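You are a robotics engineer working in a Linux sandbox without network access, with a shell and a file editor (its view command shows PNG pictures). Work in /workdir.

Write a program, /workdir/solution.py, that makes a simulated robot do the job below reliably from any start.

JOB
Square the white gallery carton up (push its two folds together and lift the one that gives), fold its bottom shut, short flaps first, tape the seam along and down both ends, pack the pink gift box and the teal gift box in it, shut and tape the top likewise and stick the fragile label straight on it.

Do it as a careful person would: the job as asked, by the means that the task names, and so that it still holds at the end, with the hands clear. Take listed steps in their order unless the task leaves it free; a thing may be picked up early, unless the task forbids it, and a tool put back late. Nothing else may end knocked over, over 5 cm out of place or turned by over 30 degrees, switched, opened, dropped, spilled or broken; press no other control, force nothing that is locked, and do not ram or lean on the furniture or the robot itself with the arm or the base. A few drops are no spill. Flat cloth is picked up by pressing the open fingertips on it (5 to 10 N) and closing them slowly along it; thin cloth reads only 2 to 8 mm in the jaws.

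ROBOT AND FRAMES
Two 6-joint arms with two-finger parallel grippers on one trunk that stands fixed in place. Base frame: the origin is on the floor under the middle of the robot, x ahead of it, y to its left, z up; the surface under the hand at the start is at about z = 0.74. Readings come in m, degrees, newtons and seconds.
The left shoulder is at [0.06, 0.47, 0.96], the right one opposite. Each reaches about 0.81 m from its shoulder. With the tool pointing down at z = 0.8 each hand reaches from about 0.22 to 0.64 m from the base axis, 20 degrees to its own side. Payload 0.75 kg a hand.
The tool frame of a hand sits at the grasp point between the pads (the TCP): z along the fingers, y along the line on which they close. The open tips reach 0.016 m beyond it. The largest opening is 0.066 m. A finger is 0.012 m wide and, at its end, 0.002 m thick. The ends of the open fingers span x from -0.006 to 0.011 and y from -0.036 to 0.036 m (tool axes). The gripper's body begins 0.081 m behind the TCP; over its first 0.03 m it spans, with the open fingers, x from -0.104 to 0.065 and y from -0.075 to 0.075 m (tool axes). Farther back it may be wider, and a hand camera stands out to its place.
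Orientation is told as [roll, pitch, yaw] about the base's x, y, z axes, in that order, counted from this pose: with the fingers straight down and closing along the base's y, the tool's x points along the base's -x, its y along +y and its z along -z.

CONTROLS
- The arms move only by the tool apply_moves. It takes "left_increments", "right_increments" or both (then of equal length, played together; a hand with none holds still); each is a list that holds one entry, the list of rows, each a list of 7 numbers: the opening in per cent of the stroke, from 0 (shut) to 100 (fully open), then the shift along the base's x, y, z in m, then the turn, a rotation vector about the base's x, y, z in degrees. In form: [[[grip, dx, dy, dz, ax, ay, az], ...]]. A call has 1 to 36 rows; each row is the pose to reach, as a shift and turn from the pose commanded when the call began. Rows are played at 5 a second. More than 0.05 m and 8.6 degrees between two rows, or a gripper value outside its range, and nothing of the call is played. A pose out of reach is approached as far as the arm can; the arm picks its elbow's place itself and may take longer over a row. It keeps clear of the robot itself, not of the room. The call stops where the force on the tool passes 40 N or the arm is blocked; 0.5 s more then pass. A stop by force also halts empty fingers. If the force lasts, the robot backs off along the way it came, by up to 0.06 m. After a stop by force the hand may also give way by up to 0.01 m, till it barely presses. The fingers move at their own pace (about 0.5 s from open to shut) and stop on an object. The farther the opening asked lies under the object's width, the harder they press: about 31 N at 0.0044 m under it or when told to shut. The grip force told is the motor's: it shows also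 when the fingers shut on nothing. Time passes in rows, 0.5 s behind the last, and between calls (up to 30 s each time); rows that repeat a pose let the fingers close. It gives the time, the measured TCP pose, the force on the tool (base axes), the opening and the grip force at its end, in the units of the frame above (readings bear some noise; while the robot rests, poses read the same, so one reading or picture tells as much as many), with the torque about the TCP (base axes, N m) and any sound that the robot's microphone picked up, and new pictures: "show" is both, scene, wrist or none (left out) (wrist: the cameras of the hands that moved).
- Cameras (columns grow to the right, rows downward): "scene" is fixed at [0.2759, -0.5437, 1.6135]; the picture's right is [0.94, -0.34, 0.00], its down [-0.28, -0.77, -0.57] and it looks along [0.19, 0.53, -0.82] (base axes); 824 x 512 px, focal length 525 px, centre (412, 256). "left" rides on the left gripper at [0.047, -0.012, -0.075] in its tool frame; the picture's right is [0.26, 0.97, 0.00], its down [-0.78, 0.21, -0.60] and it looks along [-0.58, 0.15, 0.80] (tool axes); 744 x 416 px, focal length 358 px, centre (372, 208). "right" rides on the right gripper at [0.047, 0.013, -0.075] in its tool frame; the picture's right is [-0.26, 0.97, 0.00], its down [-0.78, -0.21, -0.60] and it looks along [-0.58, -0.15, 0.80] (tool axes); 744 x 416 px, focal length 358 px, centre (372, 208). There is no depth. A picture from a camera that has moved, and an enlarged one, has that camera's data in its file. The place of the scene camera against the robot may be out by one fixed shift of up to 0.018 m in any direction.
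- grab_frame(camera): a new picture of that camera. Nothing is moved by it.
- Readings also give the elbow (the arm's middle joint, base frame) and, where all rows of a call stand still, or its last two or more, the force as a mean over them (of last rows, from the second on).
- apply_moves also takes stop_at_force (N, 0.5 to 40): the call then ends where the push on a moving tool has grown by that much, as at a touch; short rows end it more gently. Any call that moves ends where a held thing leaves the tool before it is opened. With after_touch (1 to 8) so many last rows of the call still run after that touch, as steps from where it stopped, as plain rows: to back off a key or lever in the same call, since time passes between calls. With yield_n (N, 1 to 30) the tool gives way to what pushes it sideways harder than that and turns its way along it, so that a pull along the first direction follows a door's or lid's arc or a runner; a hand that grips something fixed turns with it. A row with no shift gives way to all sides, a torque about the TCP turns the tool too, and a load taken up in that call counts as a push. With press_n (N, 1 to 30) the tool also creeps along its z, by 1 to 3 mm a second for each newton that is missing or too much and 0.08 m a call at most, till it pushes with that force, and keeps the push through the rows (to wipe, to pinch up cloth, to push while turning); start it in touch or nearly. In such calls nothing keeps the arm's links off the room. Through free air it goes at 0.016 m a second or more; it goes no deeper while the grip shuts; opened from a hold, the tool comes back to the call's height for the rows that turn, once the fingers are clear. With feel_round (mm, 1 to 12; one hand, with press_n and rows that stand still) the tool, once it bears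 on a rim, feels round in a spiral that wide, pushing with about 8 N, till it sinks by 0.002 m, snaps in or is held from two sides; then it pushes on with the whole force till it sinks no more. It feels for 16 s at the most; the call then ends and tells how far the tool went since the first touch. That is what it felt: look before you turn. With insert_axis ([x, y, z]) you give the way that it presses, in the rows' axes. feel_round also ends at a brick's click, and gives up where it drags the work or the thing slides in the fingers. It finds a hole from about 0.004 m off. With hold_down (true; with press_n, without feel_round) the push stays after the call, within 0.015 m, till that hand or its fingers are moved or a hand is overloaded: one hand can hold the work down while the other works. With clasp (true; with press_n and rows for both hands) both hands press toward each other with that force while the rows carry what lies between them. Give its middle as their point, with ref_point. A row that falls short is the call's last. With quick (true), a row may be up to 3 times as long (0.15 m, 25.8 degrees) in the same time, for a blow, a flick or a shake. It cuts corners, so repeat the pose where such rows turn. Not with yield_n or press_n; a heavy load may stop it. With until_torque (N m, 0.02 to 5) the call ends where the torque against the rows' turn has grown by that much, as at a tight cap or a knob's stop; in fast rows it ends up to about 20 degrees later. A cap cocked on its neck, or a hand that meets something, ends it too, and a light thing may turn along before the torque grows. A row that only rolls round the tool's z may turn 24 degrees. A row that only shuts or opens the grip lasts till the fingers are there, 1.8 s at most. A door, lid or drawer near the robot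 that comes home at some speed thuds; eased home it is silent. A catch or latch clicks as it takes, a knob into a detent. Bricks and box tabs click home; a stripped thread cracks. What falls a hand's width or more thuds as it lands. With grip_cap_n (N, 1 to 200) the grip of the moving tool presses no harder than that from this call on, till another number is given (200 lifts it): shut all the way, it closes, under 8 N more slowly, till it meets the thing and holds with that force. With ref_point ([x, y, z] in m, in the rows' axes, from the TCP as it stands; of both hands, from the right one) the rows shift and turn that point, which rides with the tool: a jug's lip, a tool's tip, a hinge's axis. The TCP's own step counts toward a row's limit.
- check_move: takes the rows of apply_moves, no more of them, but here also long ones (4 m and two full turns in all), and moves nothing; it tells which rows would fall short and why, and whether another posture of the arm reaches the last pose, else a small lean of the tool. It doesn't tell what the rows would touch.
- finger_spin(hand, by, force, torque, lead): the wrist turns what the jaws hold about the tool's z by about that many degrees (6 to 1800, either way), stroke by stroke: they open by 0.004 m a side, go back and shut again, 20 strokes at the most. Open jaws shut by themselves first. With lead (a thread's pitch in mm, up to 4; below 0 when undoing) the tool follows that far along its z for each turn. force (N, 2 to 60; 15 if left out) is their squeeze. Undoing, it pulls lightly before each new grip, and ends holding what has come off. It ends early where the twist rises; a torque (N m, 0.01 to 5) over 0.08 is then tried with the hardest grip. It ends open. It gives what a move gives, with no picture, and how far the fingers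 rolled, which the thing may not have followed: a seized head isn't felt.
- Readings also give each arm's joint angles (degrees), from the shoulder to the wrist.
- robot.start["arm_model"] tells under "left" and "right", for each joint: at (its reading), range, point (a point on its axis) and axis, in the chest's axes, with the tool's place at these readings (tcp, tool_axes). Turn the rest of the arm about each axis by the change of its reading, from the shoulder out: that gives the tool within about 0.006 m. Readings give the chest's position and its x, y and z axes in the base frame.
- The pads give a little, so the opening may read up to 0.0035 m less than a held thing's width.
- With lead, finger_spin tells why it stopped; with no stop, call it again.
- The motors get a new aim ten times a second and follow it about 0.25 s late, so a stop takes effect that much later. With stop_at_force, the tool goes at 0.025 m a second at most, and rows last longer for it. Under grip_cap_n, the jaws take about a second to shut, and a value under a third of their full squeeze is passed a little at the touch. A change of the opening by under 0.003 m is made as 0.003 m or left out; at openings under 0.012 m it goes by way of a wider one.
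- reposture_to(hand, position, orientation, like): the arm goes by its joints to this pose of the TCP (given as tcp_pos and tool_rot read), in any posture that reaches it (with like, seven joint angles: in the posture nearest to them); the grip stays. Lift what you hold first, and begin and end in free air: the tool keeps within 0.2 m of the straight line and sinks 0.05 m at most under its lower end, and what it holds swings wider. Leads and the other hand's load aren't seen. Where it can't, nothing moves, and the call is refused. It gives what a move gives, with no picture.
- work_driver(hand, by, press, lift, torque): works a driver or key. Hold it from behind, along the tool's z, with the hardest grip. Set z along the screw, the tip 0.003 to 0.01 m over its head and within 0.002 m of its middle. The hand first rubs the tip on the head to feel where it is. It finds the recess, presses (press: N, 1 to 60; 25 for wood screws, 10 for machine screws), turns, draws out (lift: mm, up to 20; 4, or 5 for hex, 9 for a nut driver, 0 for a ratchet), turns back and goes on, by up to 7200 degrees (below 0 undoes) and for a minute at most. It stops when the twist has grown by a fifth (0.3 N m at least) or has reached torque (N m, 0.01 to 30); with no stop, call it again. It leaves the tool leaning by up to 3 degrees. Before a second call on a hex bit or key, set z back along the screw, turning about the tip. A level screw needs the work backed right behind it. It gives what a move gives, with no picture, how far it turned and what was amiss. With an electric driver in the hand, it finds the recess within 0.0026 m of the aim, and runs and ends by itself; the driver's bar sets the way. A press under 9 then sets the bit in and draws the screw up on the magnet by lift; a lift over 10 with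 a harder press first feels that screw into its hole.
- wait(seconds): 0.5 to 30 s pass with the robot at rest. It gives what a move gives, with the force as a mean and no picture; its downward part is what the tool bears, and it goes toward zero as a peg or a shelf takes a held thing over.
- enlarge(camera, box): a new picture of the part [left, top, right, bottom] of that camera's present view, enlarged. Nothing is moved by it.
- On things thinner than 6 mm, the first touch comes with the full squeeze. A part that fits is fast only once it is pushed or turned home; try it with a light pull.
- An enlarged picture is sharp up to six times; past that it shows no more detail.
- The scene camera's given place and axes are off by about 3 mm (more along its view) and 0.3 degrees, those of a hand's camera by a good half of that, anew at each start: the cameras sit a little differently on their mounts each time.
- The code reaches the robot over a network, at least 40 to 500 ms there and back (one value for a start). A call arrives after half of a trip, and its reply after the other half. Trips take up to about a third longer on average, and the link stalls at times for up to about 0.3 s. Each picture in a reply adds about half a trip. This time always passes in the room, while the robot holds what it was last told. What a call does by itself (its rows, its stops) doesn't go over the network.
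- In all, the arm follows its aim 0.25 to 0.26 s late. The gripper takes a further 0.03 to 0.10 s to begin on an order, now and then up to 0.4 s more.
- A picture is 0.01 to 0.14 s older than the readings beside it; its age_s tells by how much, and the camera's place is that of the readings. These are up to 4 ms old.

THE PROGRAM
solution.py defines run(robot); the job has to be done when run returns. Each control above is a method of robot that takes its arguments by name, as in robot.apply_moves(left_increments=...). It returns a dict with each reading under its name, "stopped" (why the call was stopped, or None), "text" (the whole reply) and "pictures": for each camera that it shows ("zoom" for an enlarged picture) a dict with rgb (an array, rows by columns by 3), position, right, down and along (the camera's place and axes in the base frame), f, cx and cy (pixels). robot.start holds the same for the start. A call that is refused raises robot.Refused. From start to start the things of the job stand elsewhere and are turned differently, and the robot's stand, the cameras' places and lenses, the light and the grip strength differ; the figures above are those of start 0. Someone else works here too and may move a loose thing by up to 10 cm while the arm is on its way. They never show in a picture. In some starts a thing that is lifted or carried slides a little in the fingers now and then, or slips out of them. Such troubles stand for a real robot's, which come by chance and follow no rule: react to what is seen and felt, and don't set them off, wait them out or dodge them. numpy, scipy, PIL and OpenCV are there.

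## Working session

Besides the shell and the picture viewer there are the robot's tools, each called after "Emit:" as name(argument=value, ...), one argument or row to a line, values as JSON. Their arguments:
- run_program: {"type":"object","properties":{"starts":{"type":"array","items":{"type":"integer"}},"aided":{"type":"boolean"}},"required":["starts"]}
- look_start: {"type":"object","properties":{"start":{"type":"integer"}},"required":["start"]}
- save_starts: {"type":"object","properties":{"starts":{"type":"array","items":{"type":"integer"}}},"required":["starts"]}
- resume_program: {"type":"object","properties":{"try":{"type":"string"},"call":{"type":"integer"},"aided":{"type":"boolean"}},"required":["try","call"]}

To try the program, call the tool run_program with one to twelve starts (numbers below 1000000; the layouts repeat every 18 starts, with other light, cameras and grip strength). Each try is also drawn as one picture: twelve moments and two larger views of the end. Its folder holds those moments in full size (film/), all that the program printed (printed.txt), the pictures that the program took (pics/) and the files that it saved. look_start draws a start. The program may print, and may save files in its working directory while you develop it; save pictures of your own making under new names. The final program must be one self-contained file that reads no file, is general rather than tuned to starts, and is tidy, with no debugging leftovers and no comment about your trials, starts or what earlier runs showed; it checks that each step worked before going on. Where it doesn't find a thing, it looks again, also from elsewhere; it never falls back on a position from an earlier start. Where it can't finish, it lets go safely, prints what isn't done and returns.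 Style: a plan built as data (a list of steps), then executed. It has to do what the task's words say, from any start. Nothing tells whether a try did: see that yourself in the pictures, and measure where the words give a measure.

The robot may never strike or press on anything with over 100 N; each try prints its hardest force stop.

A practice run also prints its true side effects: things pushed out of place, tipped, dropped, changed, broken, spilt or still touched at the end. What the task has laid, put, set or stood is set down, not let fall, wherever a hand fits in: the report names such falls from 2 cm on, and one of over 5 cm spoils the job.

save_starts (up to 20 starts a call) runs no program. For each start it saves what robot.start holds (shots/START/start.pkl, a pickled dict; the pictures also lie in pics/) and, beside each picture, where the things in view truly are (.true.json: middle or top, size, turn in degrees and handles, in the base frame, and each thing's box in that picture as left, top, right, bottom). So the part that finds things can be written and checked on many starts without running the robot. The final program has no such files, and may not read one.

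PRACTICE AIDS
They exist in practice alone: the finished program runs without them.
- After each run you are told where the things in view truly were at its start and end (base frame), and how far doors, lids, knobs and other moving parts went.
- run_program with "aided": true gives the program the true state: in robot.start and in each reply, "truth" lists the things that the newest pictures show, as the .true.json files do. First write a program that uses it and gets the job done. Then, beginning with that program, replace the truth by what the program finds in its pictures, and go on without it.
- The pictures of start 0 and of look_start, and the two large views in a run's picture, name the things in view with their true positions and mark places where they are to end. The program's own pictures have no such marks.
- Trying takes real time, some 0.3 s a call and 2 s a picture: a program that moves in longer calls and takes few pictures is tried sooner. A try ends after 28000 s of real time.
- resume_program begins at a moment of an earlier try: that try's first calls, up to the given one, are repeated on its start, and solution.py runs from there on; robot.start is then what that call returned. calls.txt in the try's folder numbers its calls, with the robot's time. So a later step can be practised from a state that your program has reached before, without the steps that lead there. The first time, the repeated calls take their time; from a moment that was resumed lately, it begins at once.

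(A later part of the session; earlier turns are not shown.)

View /workdir/pics/m_scene0.png

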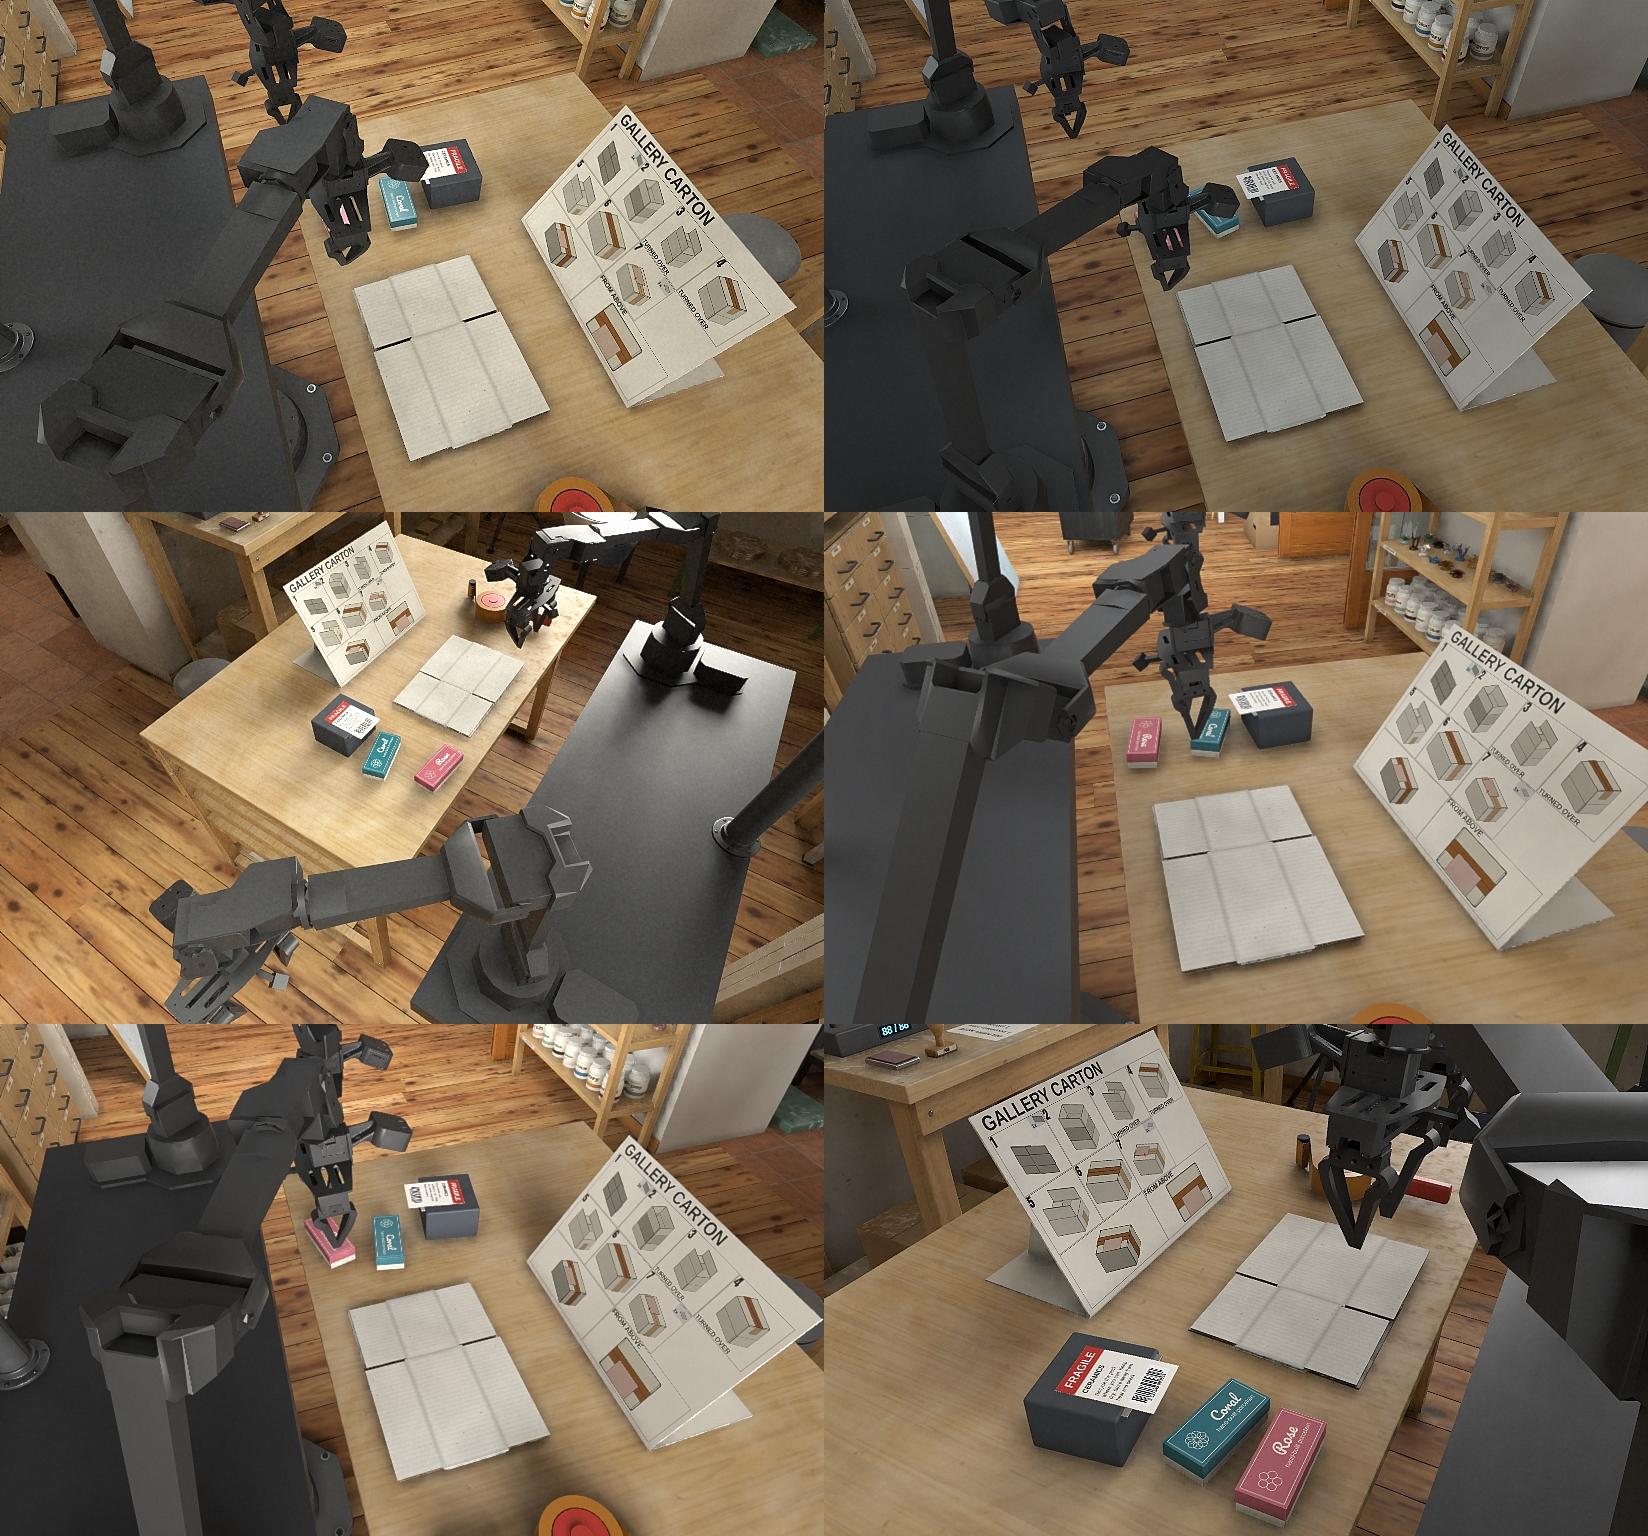

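View /workdir/pics/m_scene1.png

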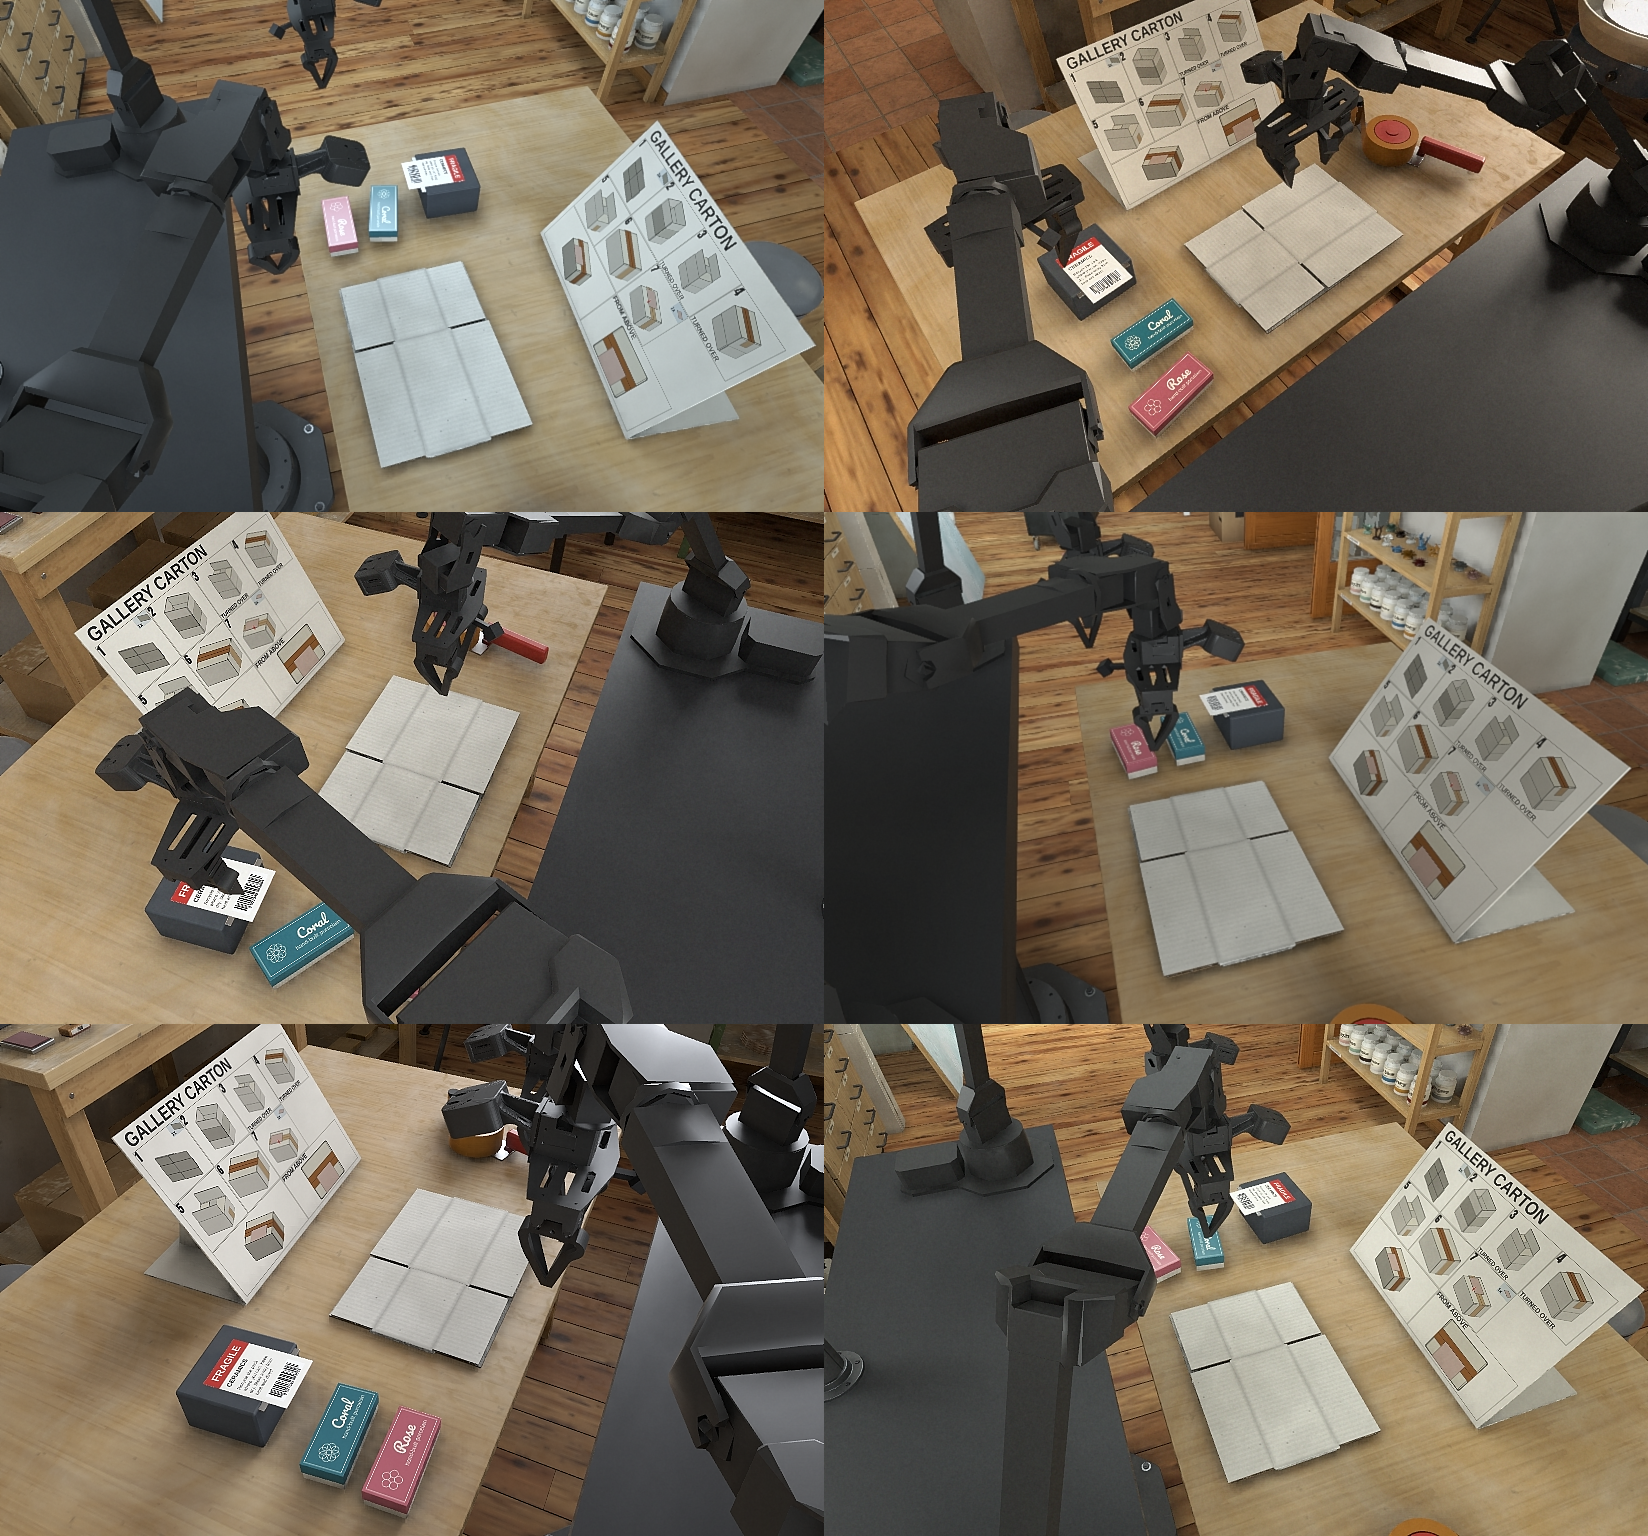

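View /workdir/pics/m_scene2.png

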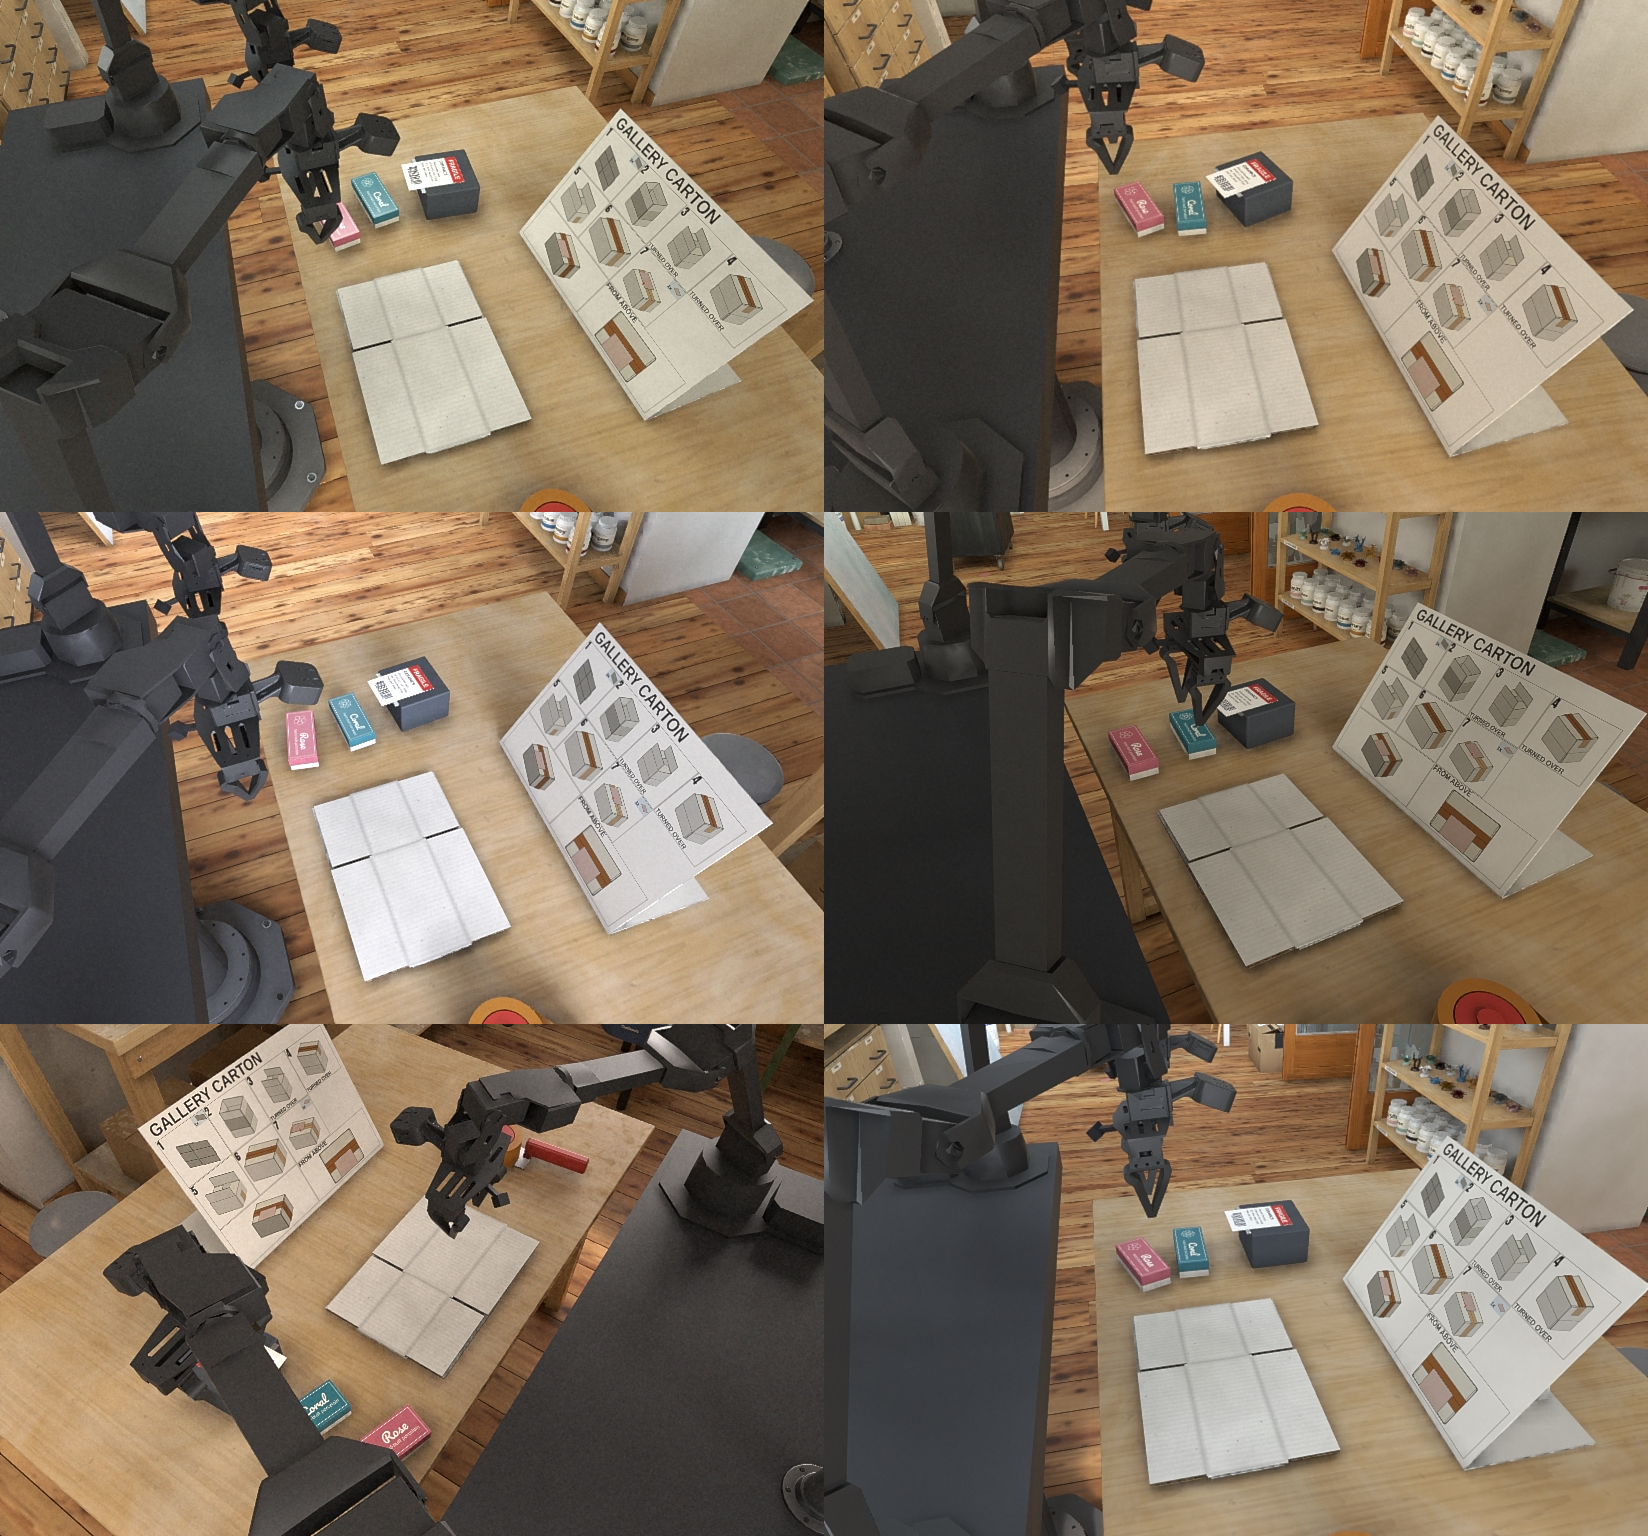

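```bash
cd /workdir; mkdir -p dev; cat > solution.py <<'E'
import numpy as np, json, os, sys
from scipy.spatial.transform import Rotation as Rot
R0=np.diag([-1.,1,-1])
def run(robot):
    print(os.getcwd(), os.listdir('.'), __file__ if '__file__' in globals() else None)
    print(dir(robot))
    st=robot.start
    print(st.keys())
    print(json.dumps(st.get('truth'))[:300])
    def mv(h,pos,rot):
        r=robot.reposture_to(hand=h,position=pos,orientation=rot)
        print(r['text'])
        return r
    mv('left',[0.3,0.35,1.04],[0,0,0])
    for pos,rot in (([0.42,-0.55,0.95],[0,0,0]),([0.5,-0.55,0.88],[0,0,0]),([0.4,-0.5,0.85],[0,0,-60]),([0.42,-0.45,0.85],[0,0,-90]),([0.5,-0.2,1.0],[0,-30,0]),([0.45,-0.3,0.85],[0,0,0])):
        try:
            mv('right',pos,rot)
        except robot.Refused as e:
            print('refused',e); continue
        r=robot.grab_frame(camera='right')
        print(r['text']); 
        for t in r['truth']: 
            print('   ',t)
    r=robot.grab_frame(camera='scene')
    print(r.keys())
E
```

```text
(no output)
```

Emit:
run_program(
  starts=[7],
  aided=true,
)

```text
start 7: the program ran to its end; ended at 13 s after 14 calls; force stops 0; side effects: none; picture: runs/002_start7/film.png
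truly, at the start (base frame, m): white gallery carton middle [0.42, -0.02, 0.742], turned -90.0 degrees; pink gift box middle [0.302, 0.265, 0.757], turned -81.0 degrees; white gallery carton inside top [0.375, -0.02, 0.813], turned -90.0 degrees; teal gift box middle [0.408, 0.231, 0.757], turned -88.0 degrees; fragile label middle [0.542, 0.253, 0.815], turned -86.0 degrees; white gallery carton left bottom flap middle [0.338, 0.01, 0.748], turned to 0.0 degrees (shut 90.0, open 0.0); white gallery carton front bottom flap middle [0.334, -0.02, 0.742], turned to 0.0 degrees (shut 90.0, open 0.0); white gallery carton left wall middle [0.42, 0.01, 0.748], turned to 2.0 degrees (shut 90.0, open 0.0); white gallery carton back bottom flap middle [0.334, -0.16, 0.751], turned to 0.0 degrees (shut 90.0, open 0.0); white gallery carton back wall middle [0.42, -0.16, 0.751], turned to 178.0 degrees (shut 90.0, open 0.0); white gallery carton left top flap middle [0.502, 0.01, 0.748], turned to 0.0 degrees (shut 90.0, open 0.0); white gallery carton front top flap middle [0.506, -0.02, 0.742], turned to 0.0 degrees (shut 90.0, open 0.0); white gallery carton back top flap middle [0.506, -0.16, 0.751], turned to 0.0 degrees (shut 90.0, open 0.0); label feeder middle [0.568, 0.254, 0.777], turned -86.0 degrees
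truly, at the end (base frame, m): white gallery carton middle [0.42, -0.02, 0.742], turned -90.0 degrees; pink gift box middle [0.302, 0.265, 0.757], turned -81.0 degrees; white gallery carton inside top [0.375, -0.02, 0.813], turned -90.0 degrees; teal gift box middle [0.408, 0.231, 0.757], turned -88.0 degrees; fragile label middle [0.542, 0.253, 0.815], turned -86.0 degrees; red tape gun middle [0.45, -0.435, 0.769], turned 20.0 degrees; white gallery carton right wall middle [0.42, -0.19, 0.744], turned to 2.0 degrees (shut 90.0, open 0.0); white gallery carton right top flap middle [0.502, -0.19, 0.744], turned to -0.0 degrees (shut 90.0, open 0.0); white gallery carton back wall middle [0.42, -0.16, 0.751], turned to 178.0 degrees (shut 90.0, open 0.0); white gallery carton back top flap middle [0.506, -0.16, 0.751], turned to 0.0 degrees (shut 90.0, open 0.0); white gallery carton back bottom flap middle [0.334, -0.16, 0.751], turned to 0.0 degrees (shut 90.0, open 0.0); white gallery carton front top flap middle [0.506, -0.02, 0.742], turned to 0.0 degrees (shut 90.0, open 0.0); white gallery carton front bottom flap middle [0.334, -0.02, 0.742], turned to 0.0 degrees (shut 90.0, open 0.0); white gallery carton left wall middle [0.42, 0.01, 0.748], turned to 2.0 degrees (shut 90.0, open 0.0); white gallery carton left top flap middle [0.502, 0.01, 0.748], turned to 0.0 degrees (shut 90.0, open 0.0); white gallery carton left bottom flap middle [0.338, 0.01, 0.748], turned to 0.0 degrees (shut 90.0, open 0.0)
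truly, parts that move: white gallery carton left bottom flap turns from 90 (shut) to 0 (open) degrees: 0 at the start, 0 to 0 on the way, 0 at the end; white gallery carton front bottom flap turns from 90 (shut) to 0 (open) degrees: 0 at the start, 0 to 0 on the way, 0 at the end; white gallery carton left wall turns from 90 (shut) to 0 (open) degrees: 2 at the start, 2 to 2 on the way, 2 at the end; white gallery carton back bottom flap turns from 90 (shut) to 0 (open) degrees: 0 at the start, 0 to 0 on the way, 0 at the end; white gallery carton back wall turns from 90 (shut) to 0 (open) degrees: 178 at the start, 178 to 178 on the way, 178 at the end; white gallery carton left top flap turns from 90 (shut) to 0 (open) degrees: 0 at the start, 0 to 0 on the way, 0 at the end; white gallery carton front top flap turns from 90 (shut) to 0 (open) degrees: 0 at the start, 0 to 0 on the way, 0 at the end; white gallery carton back top flap turns from 90 (shut) to 0 (open) degrees: 0 at the start, 0 to 0 on the way, 0 at the end
, 'foot_top_z': [0.814, 0.816]}
    {'name': 'red tape gun', 'centre': [0.45, -0.435, 0.769], 'size': [0.307, 0.125, 0.058], 'yaw': 20.0, 'tilt': 0, 'foot_top_z': [0.74, 0.798], 'handles': [[0.368, -0.483, 0.769]]}
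    {'name': 'white gallery carton right wall', 'centre': [0.42, -0.19, 0.744], 'moves': 'turns', 'axis': [-1.0, 0.0, 0.0], 'pivot': [0.42, -0.12, 0.743], 'now': 2.0, 'shut_open': [90.0, 0.0]}
    {'name': 'white gallery carton right top flap', 'centre': [0.502, -0.19, 0.744], 'handles': [[0.53, -0.19, 0.744]], 'moves': 'turns', 'axis': [0.0, -1.0, 0.03], 'pivot': [0.467, -0.19, 0.744], 'now': -0.0, 'shut_open': [90.0, 0.0]}
    {'name': 'white gallery carton back wall', 'centre': [0.42, -0.16, 0.751], 'moves': 'turns', 'axis': [-1.0, 0.0, 0.0], 'pivot': [0.42, -0.26, 0.749], 'now': 178.0, 'shut_open': [90.0, 0.0]}
    {'name': 'white gallery carton back top flap', 'centre': [0.506, -0.16, 0.751], 'handles': [[0.534, -0.16, 0.751]], 'moves': 'turns', 'axis': [0.0, 1.0, 0.0], 'pivot': [0.471, -0.16, 0.751], 'now': 0.0, 'shut_open': [90.0, 0.0]}
    {'name': 'white gallery carton back bottom flap', 'centre': [0.334, -0.16, 0.751], 'handles': [[0.306, -0.192, 0.751]], 'moves': 'turns', 'axis': [0.0, -1.0, 0.0], 'pivot': [0.369, -0.16, 0.751], 'now': 0.0, 'shut_open': [90.0, 0.0]}
    {'name': 'white gallery carton front top flap', 'centre': [0.506, -0.02, 0.742], 'handles': [[0.534, -0.02, 0.742]], 'moves': 'turns', 'axis': [0.0, -1.0, 0.0], 'pivot': [0.471, -0.02, 0.742], 'now': 0.0, 'shut_open': [90.0, 0.0]}
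    {'name': 'white gallery carton front bottom flap', 'centre': [0.334, -0.02, 0.742], 'handles': [[0.306, 0.012, 0.742]], 'moves': 'turns', 'axis': [0.0, 1.0, 0.0], 'pivot': [0.369, -0.02, 0.742], 'now': 0.0, 'shut_open': [90.0, 0.0]}
    {'name': 'white gallery carton left wall', 'centre': [0.42, 0.01, 0.748], 'moves': 'turns', 'axis': [-1.0, 0.0, 0.0], 'pivot': [0.42, -0.06, 0.749], 'now': 2.0, 'shut_open': [90.0, 0.0]}
    {'name': 'white gallery carton left top flap', 'centre': [0.502, 0.01, 0.748], 'handles': [[0.53, 0.01, 0.748]], 'moves': 'turns', 'axis': [0.0, 1.0, -0.03], 'pivot': [0.467, 0.01, 0.748], 'now': 0.0, 'shut_open': [90.0, 0.0]}
    {'name': 'white gallery carton left bottom flap', 'centre': [0.338, 0.01, 0.748], 'handles': [[0.31, -0.012, 0.749]], 'moves': 'turns', 'axis': [0.0, -1.0, 0.03], 'pivot': [0.373, 0.01, 0.748], 'now': 0.0, 'shut_open': [90.0, 0.0]}
dict_keys(['stopped', 'text', 'taken', 'truth', 'pictures'])
```

```bash
cd /workdir; ls -R runs | head -60; cat runs/002_start7/calls.txt; grep -v "^    {" runs/002_start7/printed.txt | head -80; grep "tape" runs/002_start7/printed.txt
```

```text
runs:
002_start7

runs/002_start7:
calls.txt
film
film.png
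pics
printed.txt
solution.py

runs/002_start7/film:
00_0s.png
01_0s.png
02_5s.png
03_5s.png
04_5s.png
05_11s.png
06_11s.png
07_13s.png
08_13s.png
09_13s.png
10_13s.png
11_13s.png

runs/002_start7/pics:
000_left.json
000_left.png
000_right.json
000_right.png
000_scene.json
000_scene.png
003_right.json
003_right.png
006_right.json
006_right.png
008_right.json
008_right.png
010_right.json
010_right.png
013_right.json
013_right.png
015_right.json
015_right.png
016_scene.json
016_scene.png
1 1.3 s reposture_to
2 3.6 s reposture_to
3 3.8 s grab_frame
4 5.2 s reposture_to
5 5.3 s grab_frame
6 7.1 s reposture_to
7 7.3 s grab_frame
8 8.8 s reposture_to
9 8.9 s grab_frame
10 10.6 s reposture_to
11 10.8 s grab_frame
12 12.2 s reposture_to
13 12.4 s grab_frame
14 12.7 s grab_frame
/workdir/runs/002_start7 ['.link', 'solution.py', 'printed.txt', 'pics'] solution.py
['Refused', '__class__', '__delattr__', '__dict__', '__dir__', '__doc__', '__eq__', '__firstlineno__', '__format__', '__ge__', '__getattr__', '__getattribute__', '__getstate__', '__gt__', '__hash__', '__init__', '__init_subclass__', '__le__', '__lt__', '__module__', '__ne__', '__new__', '__reduce__', '__reduce_ex__', '__repr__', '__setattr__', '__sizeof__', '__static_attributes__', '__str__', '__subclasshook__', '__weakref__', '_answer', '_n', 'start']
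dict_keys(['stopped', 'text', 'time', 'left_tcp_pos', 'left_tool_rot', 'left_ft_force', 'left_wrist_torque', 'left_gripper_width', 'left_gripper_force', 'left_joint angles', 'left_elbow', 'right_tcp_pos', 'right_tool_rot', 'right_ft_force', 'right_wrist_torque', 'right_gripper_width', 'right_gripper_force', 'right_joint angles', 'right_elbow', 'chest position', 'chest axes', 'truth', 'pictures', 'arm_model'])
[{"name": "white gallery carton", "centre": [0.42, -0.02, 0.742], "size": [0.2, 0.101, 0.004], "yaw": -90.0, "tilt": 0, "foot_top_z": [0.74, 0.743]}, {"name": "pink gift box", "centre": [0.302, 0.265, 0.757], "size": [0.125, 0.056, 0.034], "yaw": -81.0, "tilt": 0, "foot_top_z": [0.74, 0.774]}, {"nam
time: 1.3
left_tcp_pos: [0.3028, 0.3498, 1.0344]
left_tool_rot: [0.7, 1.2, 0.2]
left_ft_force: [8.6, -3.3, 3.9]
left_wrist_torque: [0.14, 0.19, -0.05]
left_gripper_width: 0.066
left_gripper_force: 0.0
left_joint angles: [26.4, -15.4, 0.0, 111.4, -0.1, 85.5, 26.6]
left_elbow: [0.0399, 0.4799, 1.2651]
right_tcp_pos: [0.3535, -0.0228, 1.0218]
right_tool_rot: [-0.9, 0.5, 0.1]
right_ft_force: [7.8, 10.5, 6.3]
right_wrist_torque: [-0.17, 0.19, 0.0]
right_gripper_width: 0.066
right_gripper_force: 0.1
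right_joint angles: [56.7, 44.1, 0.0, 28.9, 0.0, 108.0, 56.6]
right_elbow: [0.1978, -0.26, 1.1338]
chest position: [0.0, 0.0001, 0.9599]
chest axes: [[1.0, 0.0, 0.0], [0.0, 1.0, 0.0], [0.0, 0.0, 1.0]]
time: 3.6
left_tcp_pos: [0.3018, 0.3499, 1.0338]
left_tool_rot: [0.7, 1.2, 0.2]
left_ft_force: [9.0, -3.7, 3.6]
left_wrist_torque: [0.15, 0.17, -0.04]
left_gripper_width: 0.066
left_gripper_force: 0.0
left_joint angles: [26.5, -15.6, 0.0, 111.7, -0.1, 85.4, 26.6]
left_elbow: [0.039, 0.48, 1.265]
right_tcp_pos: [0.4204, -0.5483, 0.9386]
right_tool_rot: [0.3, 2.0, 0.1]
right_ft_force: [12.1, -2.0, 1.3]
right_wrist_torque: [0.09, 0.27, -0.02]
right_gripper_width: 0.066
right_gripper_force: 0.0
right_joint angles: [-12.2, 7.4, 0.0, 104.5, -0.2, 70.2, -12.2]
right_elbow: [0.1551, -0.491, 1.25]
chest position: [0.0, 0.0001, 0.9599]
chest axes: [[1.0, -0.0001, 0.0], [0.0001, 1.0, 0.0], [0.0, 0.0, 1.0]]
taken
time: 5.2
left_tcp_pos: [0.3016, 0.35, 1.0337]
left_tool_rot: [0.7, 1.2, 0.2]
left_ft_force: [6.4, -3.9, 2.6]
left_wrist_torque: [0.14, 0.17, -0.02]
left_gripper_width: 0.066
left_gripper_force: 0.2
left_joint angles: [26.5, -15.6, 0.0, 111.7, -0.1, 85.4, 26.6]
left_elbow: [0.0392, 0.4811, 1.265]
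right_tcp_pos: [0.4931, -0.5498, 0.8744]
right_tool_rot: [0.1, 1.3, 0.1]
right_ft_force: [-11.4, 3.0, 0.3]
right_wrist_torque: [0.08, 0.32, 0.03]
right_gripper_width: 0.066
right_gripper_force: 0.1
right_joint angles: [-10.4, 24.2, 0.0, 92.5, -0.2, 64.7, -10.4]
right_elbow: [0.2338, -0.5021, 1.209]
chest position: [0.0, 0.0001, 0.9599]
chest axes: [[1.0, 0.0, 0.0], [0.0, 1.0, 0.0], [0.0, 0.0, 1.0]]
taken
time: 7.1
left_tcp_pos: [0.3014, 0.35, 1.0335]
left_tool_rot: [0.7, 1.2, 0.1]
left_ft_force: [7.5, -2.3, 2.6]
left_wrist_torque: [0.12, 0.13, 0.01]
left_gripper_width: 0.066
left_gripper_force: 0.1
left_joint angles: [26.5, -15.7, 0.0, 111.8, -0.1, 85.4, 26.6]
left_elbow: [0.0392, 0.4811, 1.265]
right_tcp_pos: [0.3969, -0.5011, 0.8392]
right_tool_rot: [-1.7, 1.2, -59.9]
right_ft_force: [10.7, -1.6, -2.3]
right_wrist_torque: [0.0, 0.31, 0.07]
right_gripper_width: 0.066
right_gripper_force: 0.1
right_joint angles: [-5.3, 12.5, 0.0, 119.7, 0.1, 49.9, 54.5]
right_elbow: [0.1818, -0.481, 1.24]
    {'name': 'red tape gun', 'centre': [0.45, -0.435, 0.769], 'size': [0.307, 0.125, 0.058], 'yaw': 20.0, 'tilt': 0, 'foot_top_z': [0.74, 0.798], 'handles': [[0.368, -0.483, 0.769]]}
    {'name': 'red tape gun', 'centre': [0.45, -0.435, 0.769], 'size': [0.307, 0.125, 0.058], 'yaw': 20.0, 'tilt': 0, 'foot_top_z': [0.74, 0.798], 'handles': [[0.368, -0.483, 0.769]]}
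    {'name': 'red tape gun', 'centre': [0.45, -0.435, 0.769], 'size': [0.307, 0.125, 0.058], 'yaw': 20.0, 'tilt': 0, 'foot_top_z': [0.74, 0.798], 'handles': [[0.368, -0.483, 0.769]]}
    {'name': 'red tape gun', 'centre': [0.45, -0.435, 0.769], 'size': [0.307, 0.125, 0.058], 'yaw': 20.0, 'tilt': 0, 'foot_top_z': [0.74, 0.798], 'handles': [[0.368, -0.483, 0.769]]}
    {'name': 'red tape gun', 'centre': [0.45, -0.435, 0.769], 'size': [0.307, 0.125, 0.058], 'yaw': 20.0, 'tilt': 0, 'foot_top_z': [0.74, 0.798], 'handles': [[0.368, -0.483, 0.769]]}
    {'name': 'red tape gun', 'centre': [0.45, -0.435, 0.769], 'size': [0.307, 0.125, 0.058], 'yaw': 20.0, 'tilt': 0, 'foot_top_z': [0.74, 0.798], 'handles': [[0.368, -0.483, 0.769]]}
```

View /workdir/runs/002_start7/film.png

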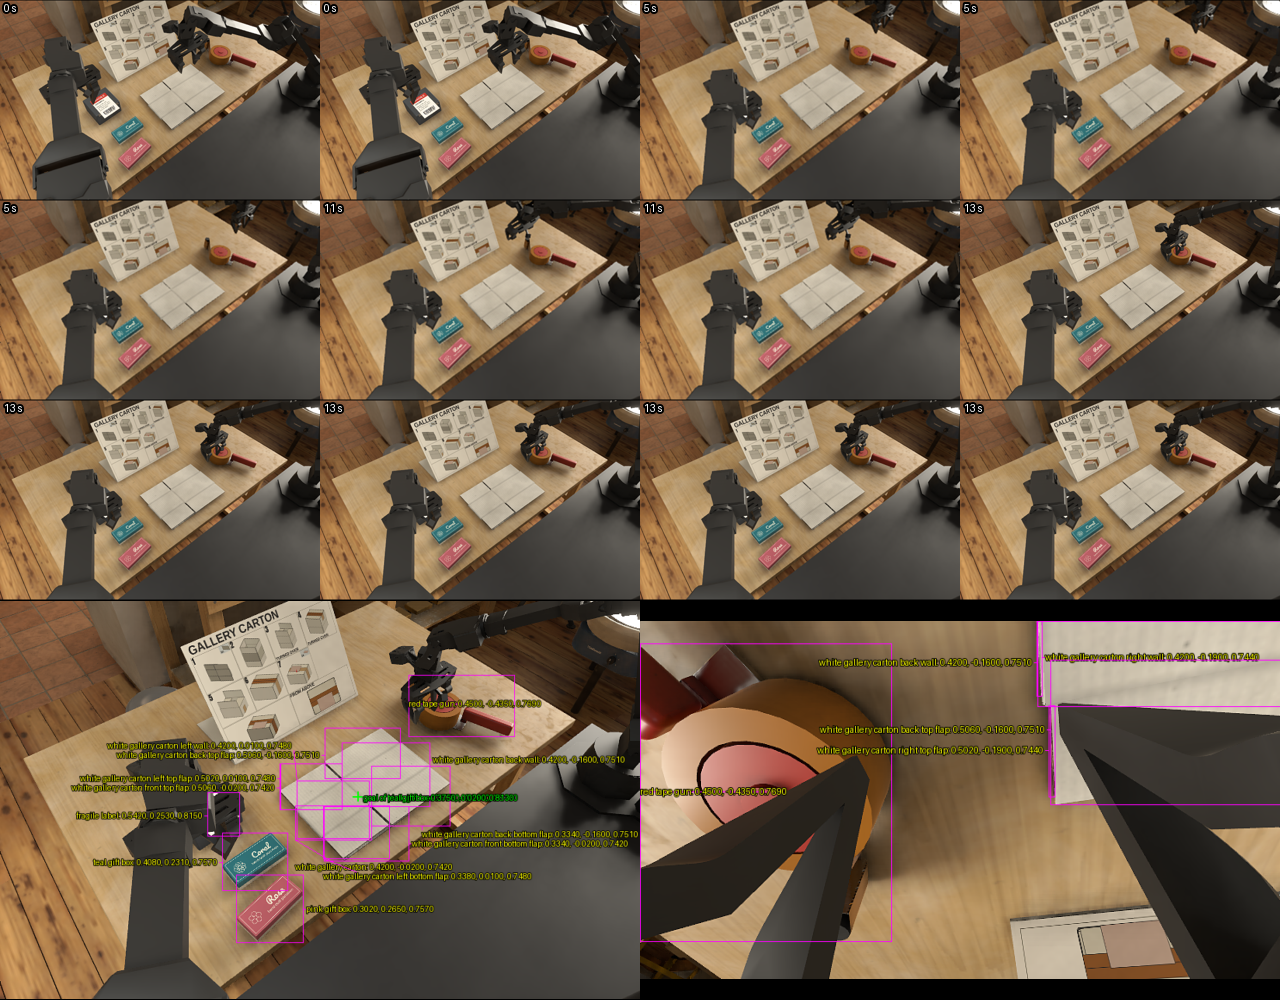

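```bash
cd /workdir; cat > dev/mont.py <<'E'
import sys
from PIL import Image, ImageDraw
def mont(files,out,cols=2,scale=1.0):
    ims=[Image.open(f).convert('RGB') for f in files]
    w=max(i.width for i in ims); h=max(i.height for i in ims)
    w=int(w*scale);h=int(h*scale)
    rows=(len(ims)+cols-1)//cols
    M=Image.new('RGB',(w*cols,h*rows))
    for k,(i,f) in enumerate(zip(ims,files)):
        i=i.resize((int(i.width*scale),int(i.height*scale)),Image.LANCZOS)
        d=ImageDraw.Draw(i); d.rectangle([0,0,130,12],fill=(0,0,0)); d.text((2,0),f.split('/')[-1],fill=(255,255,0))
        M.paste(i,((k%cols)*w,(k//cols)*h))
    M.save(out)
if __name__=='__main__':
    mont(sys.argv[4:],sys.argv[1],int(sys.argv[2]),float(sys.argv[3]))
E
python3 dev/mont.py pics/m.png 2 1 runs/002_start7/pics/0{03,06,08,10,13,15}_right.png
```

```text
(no output)
```

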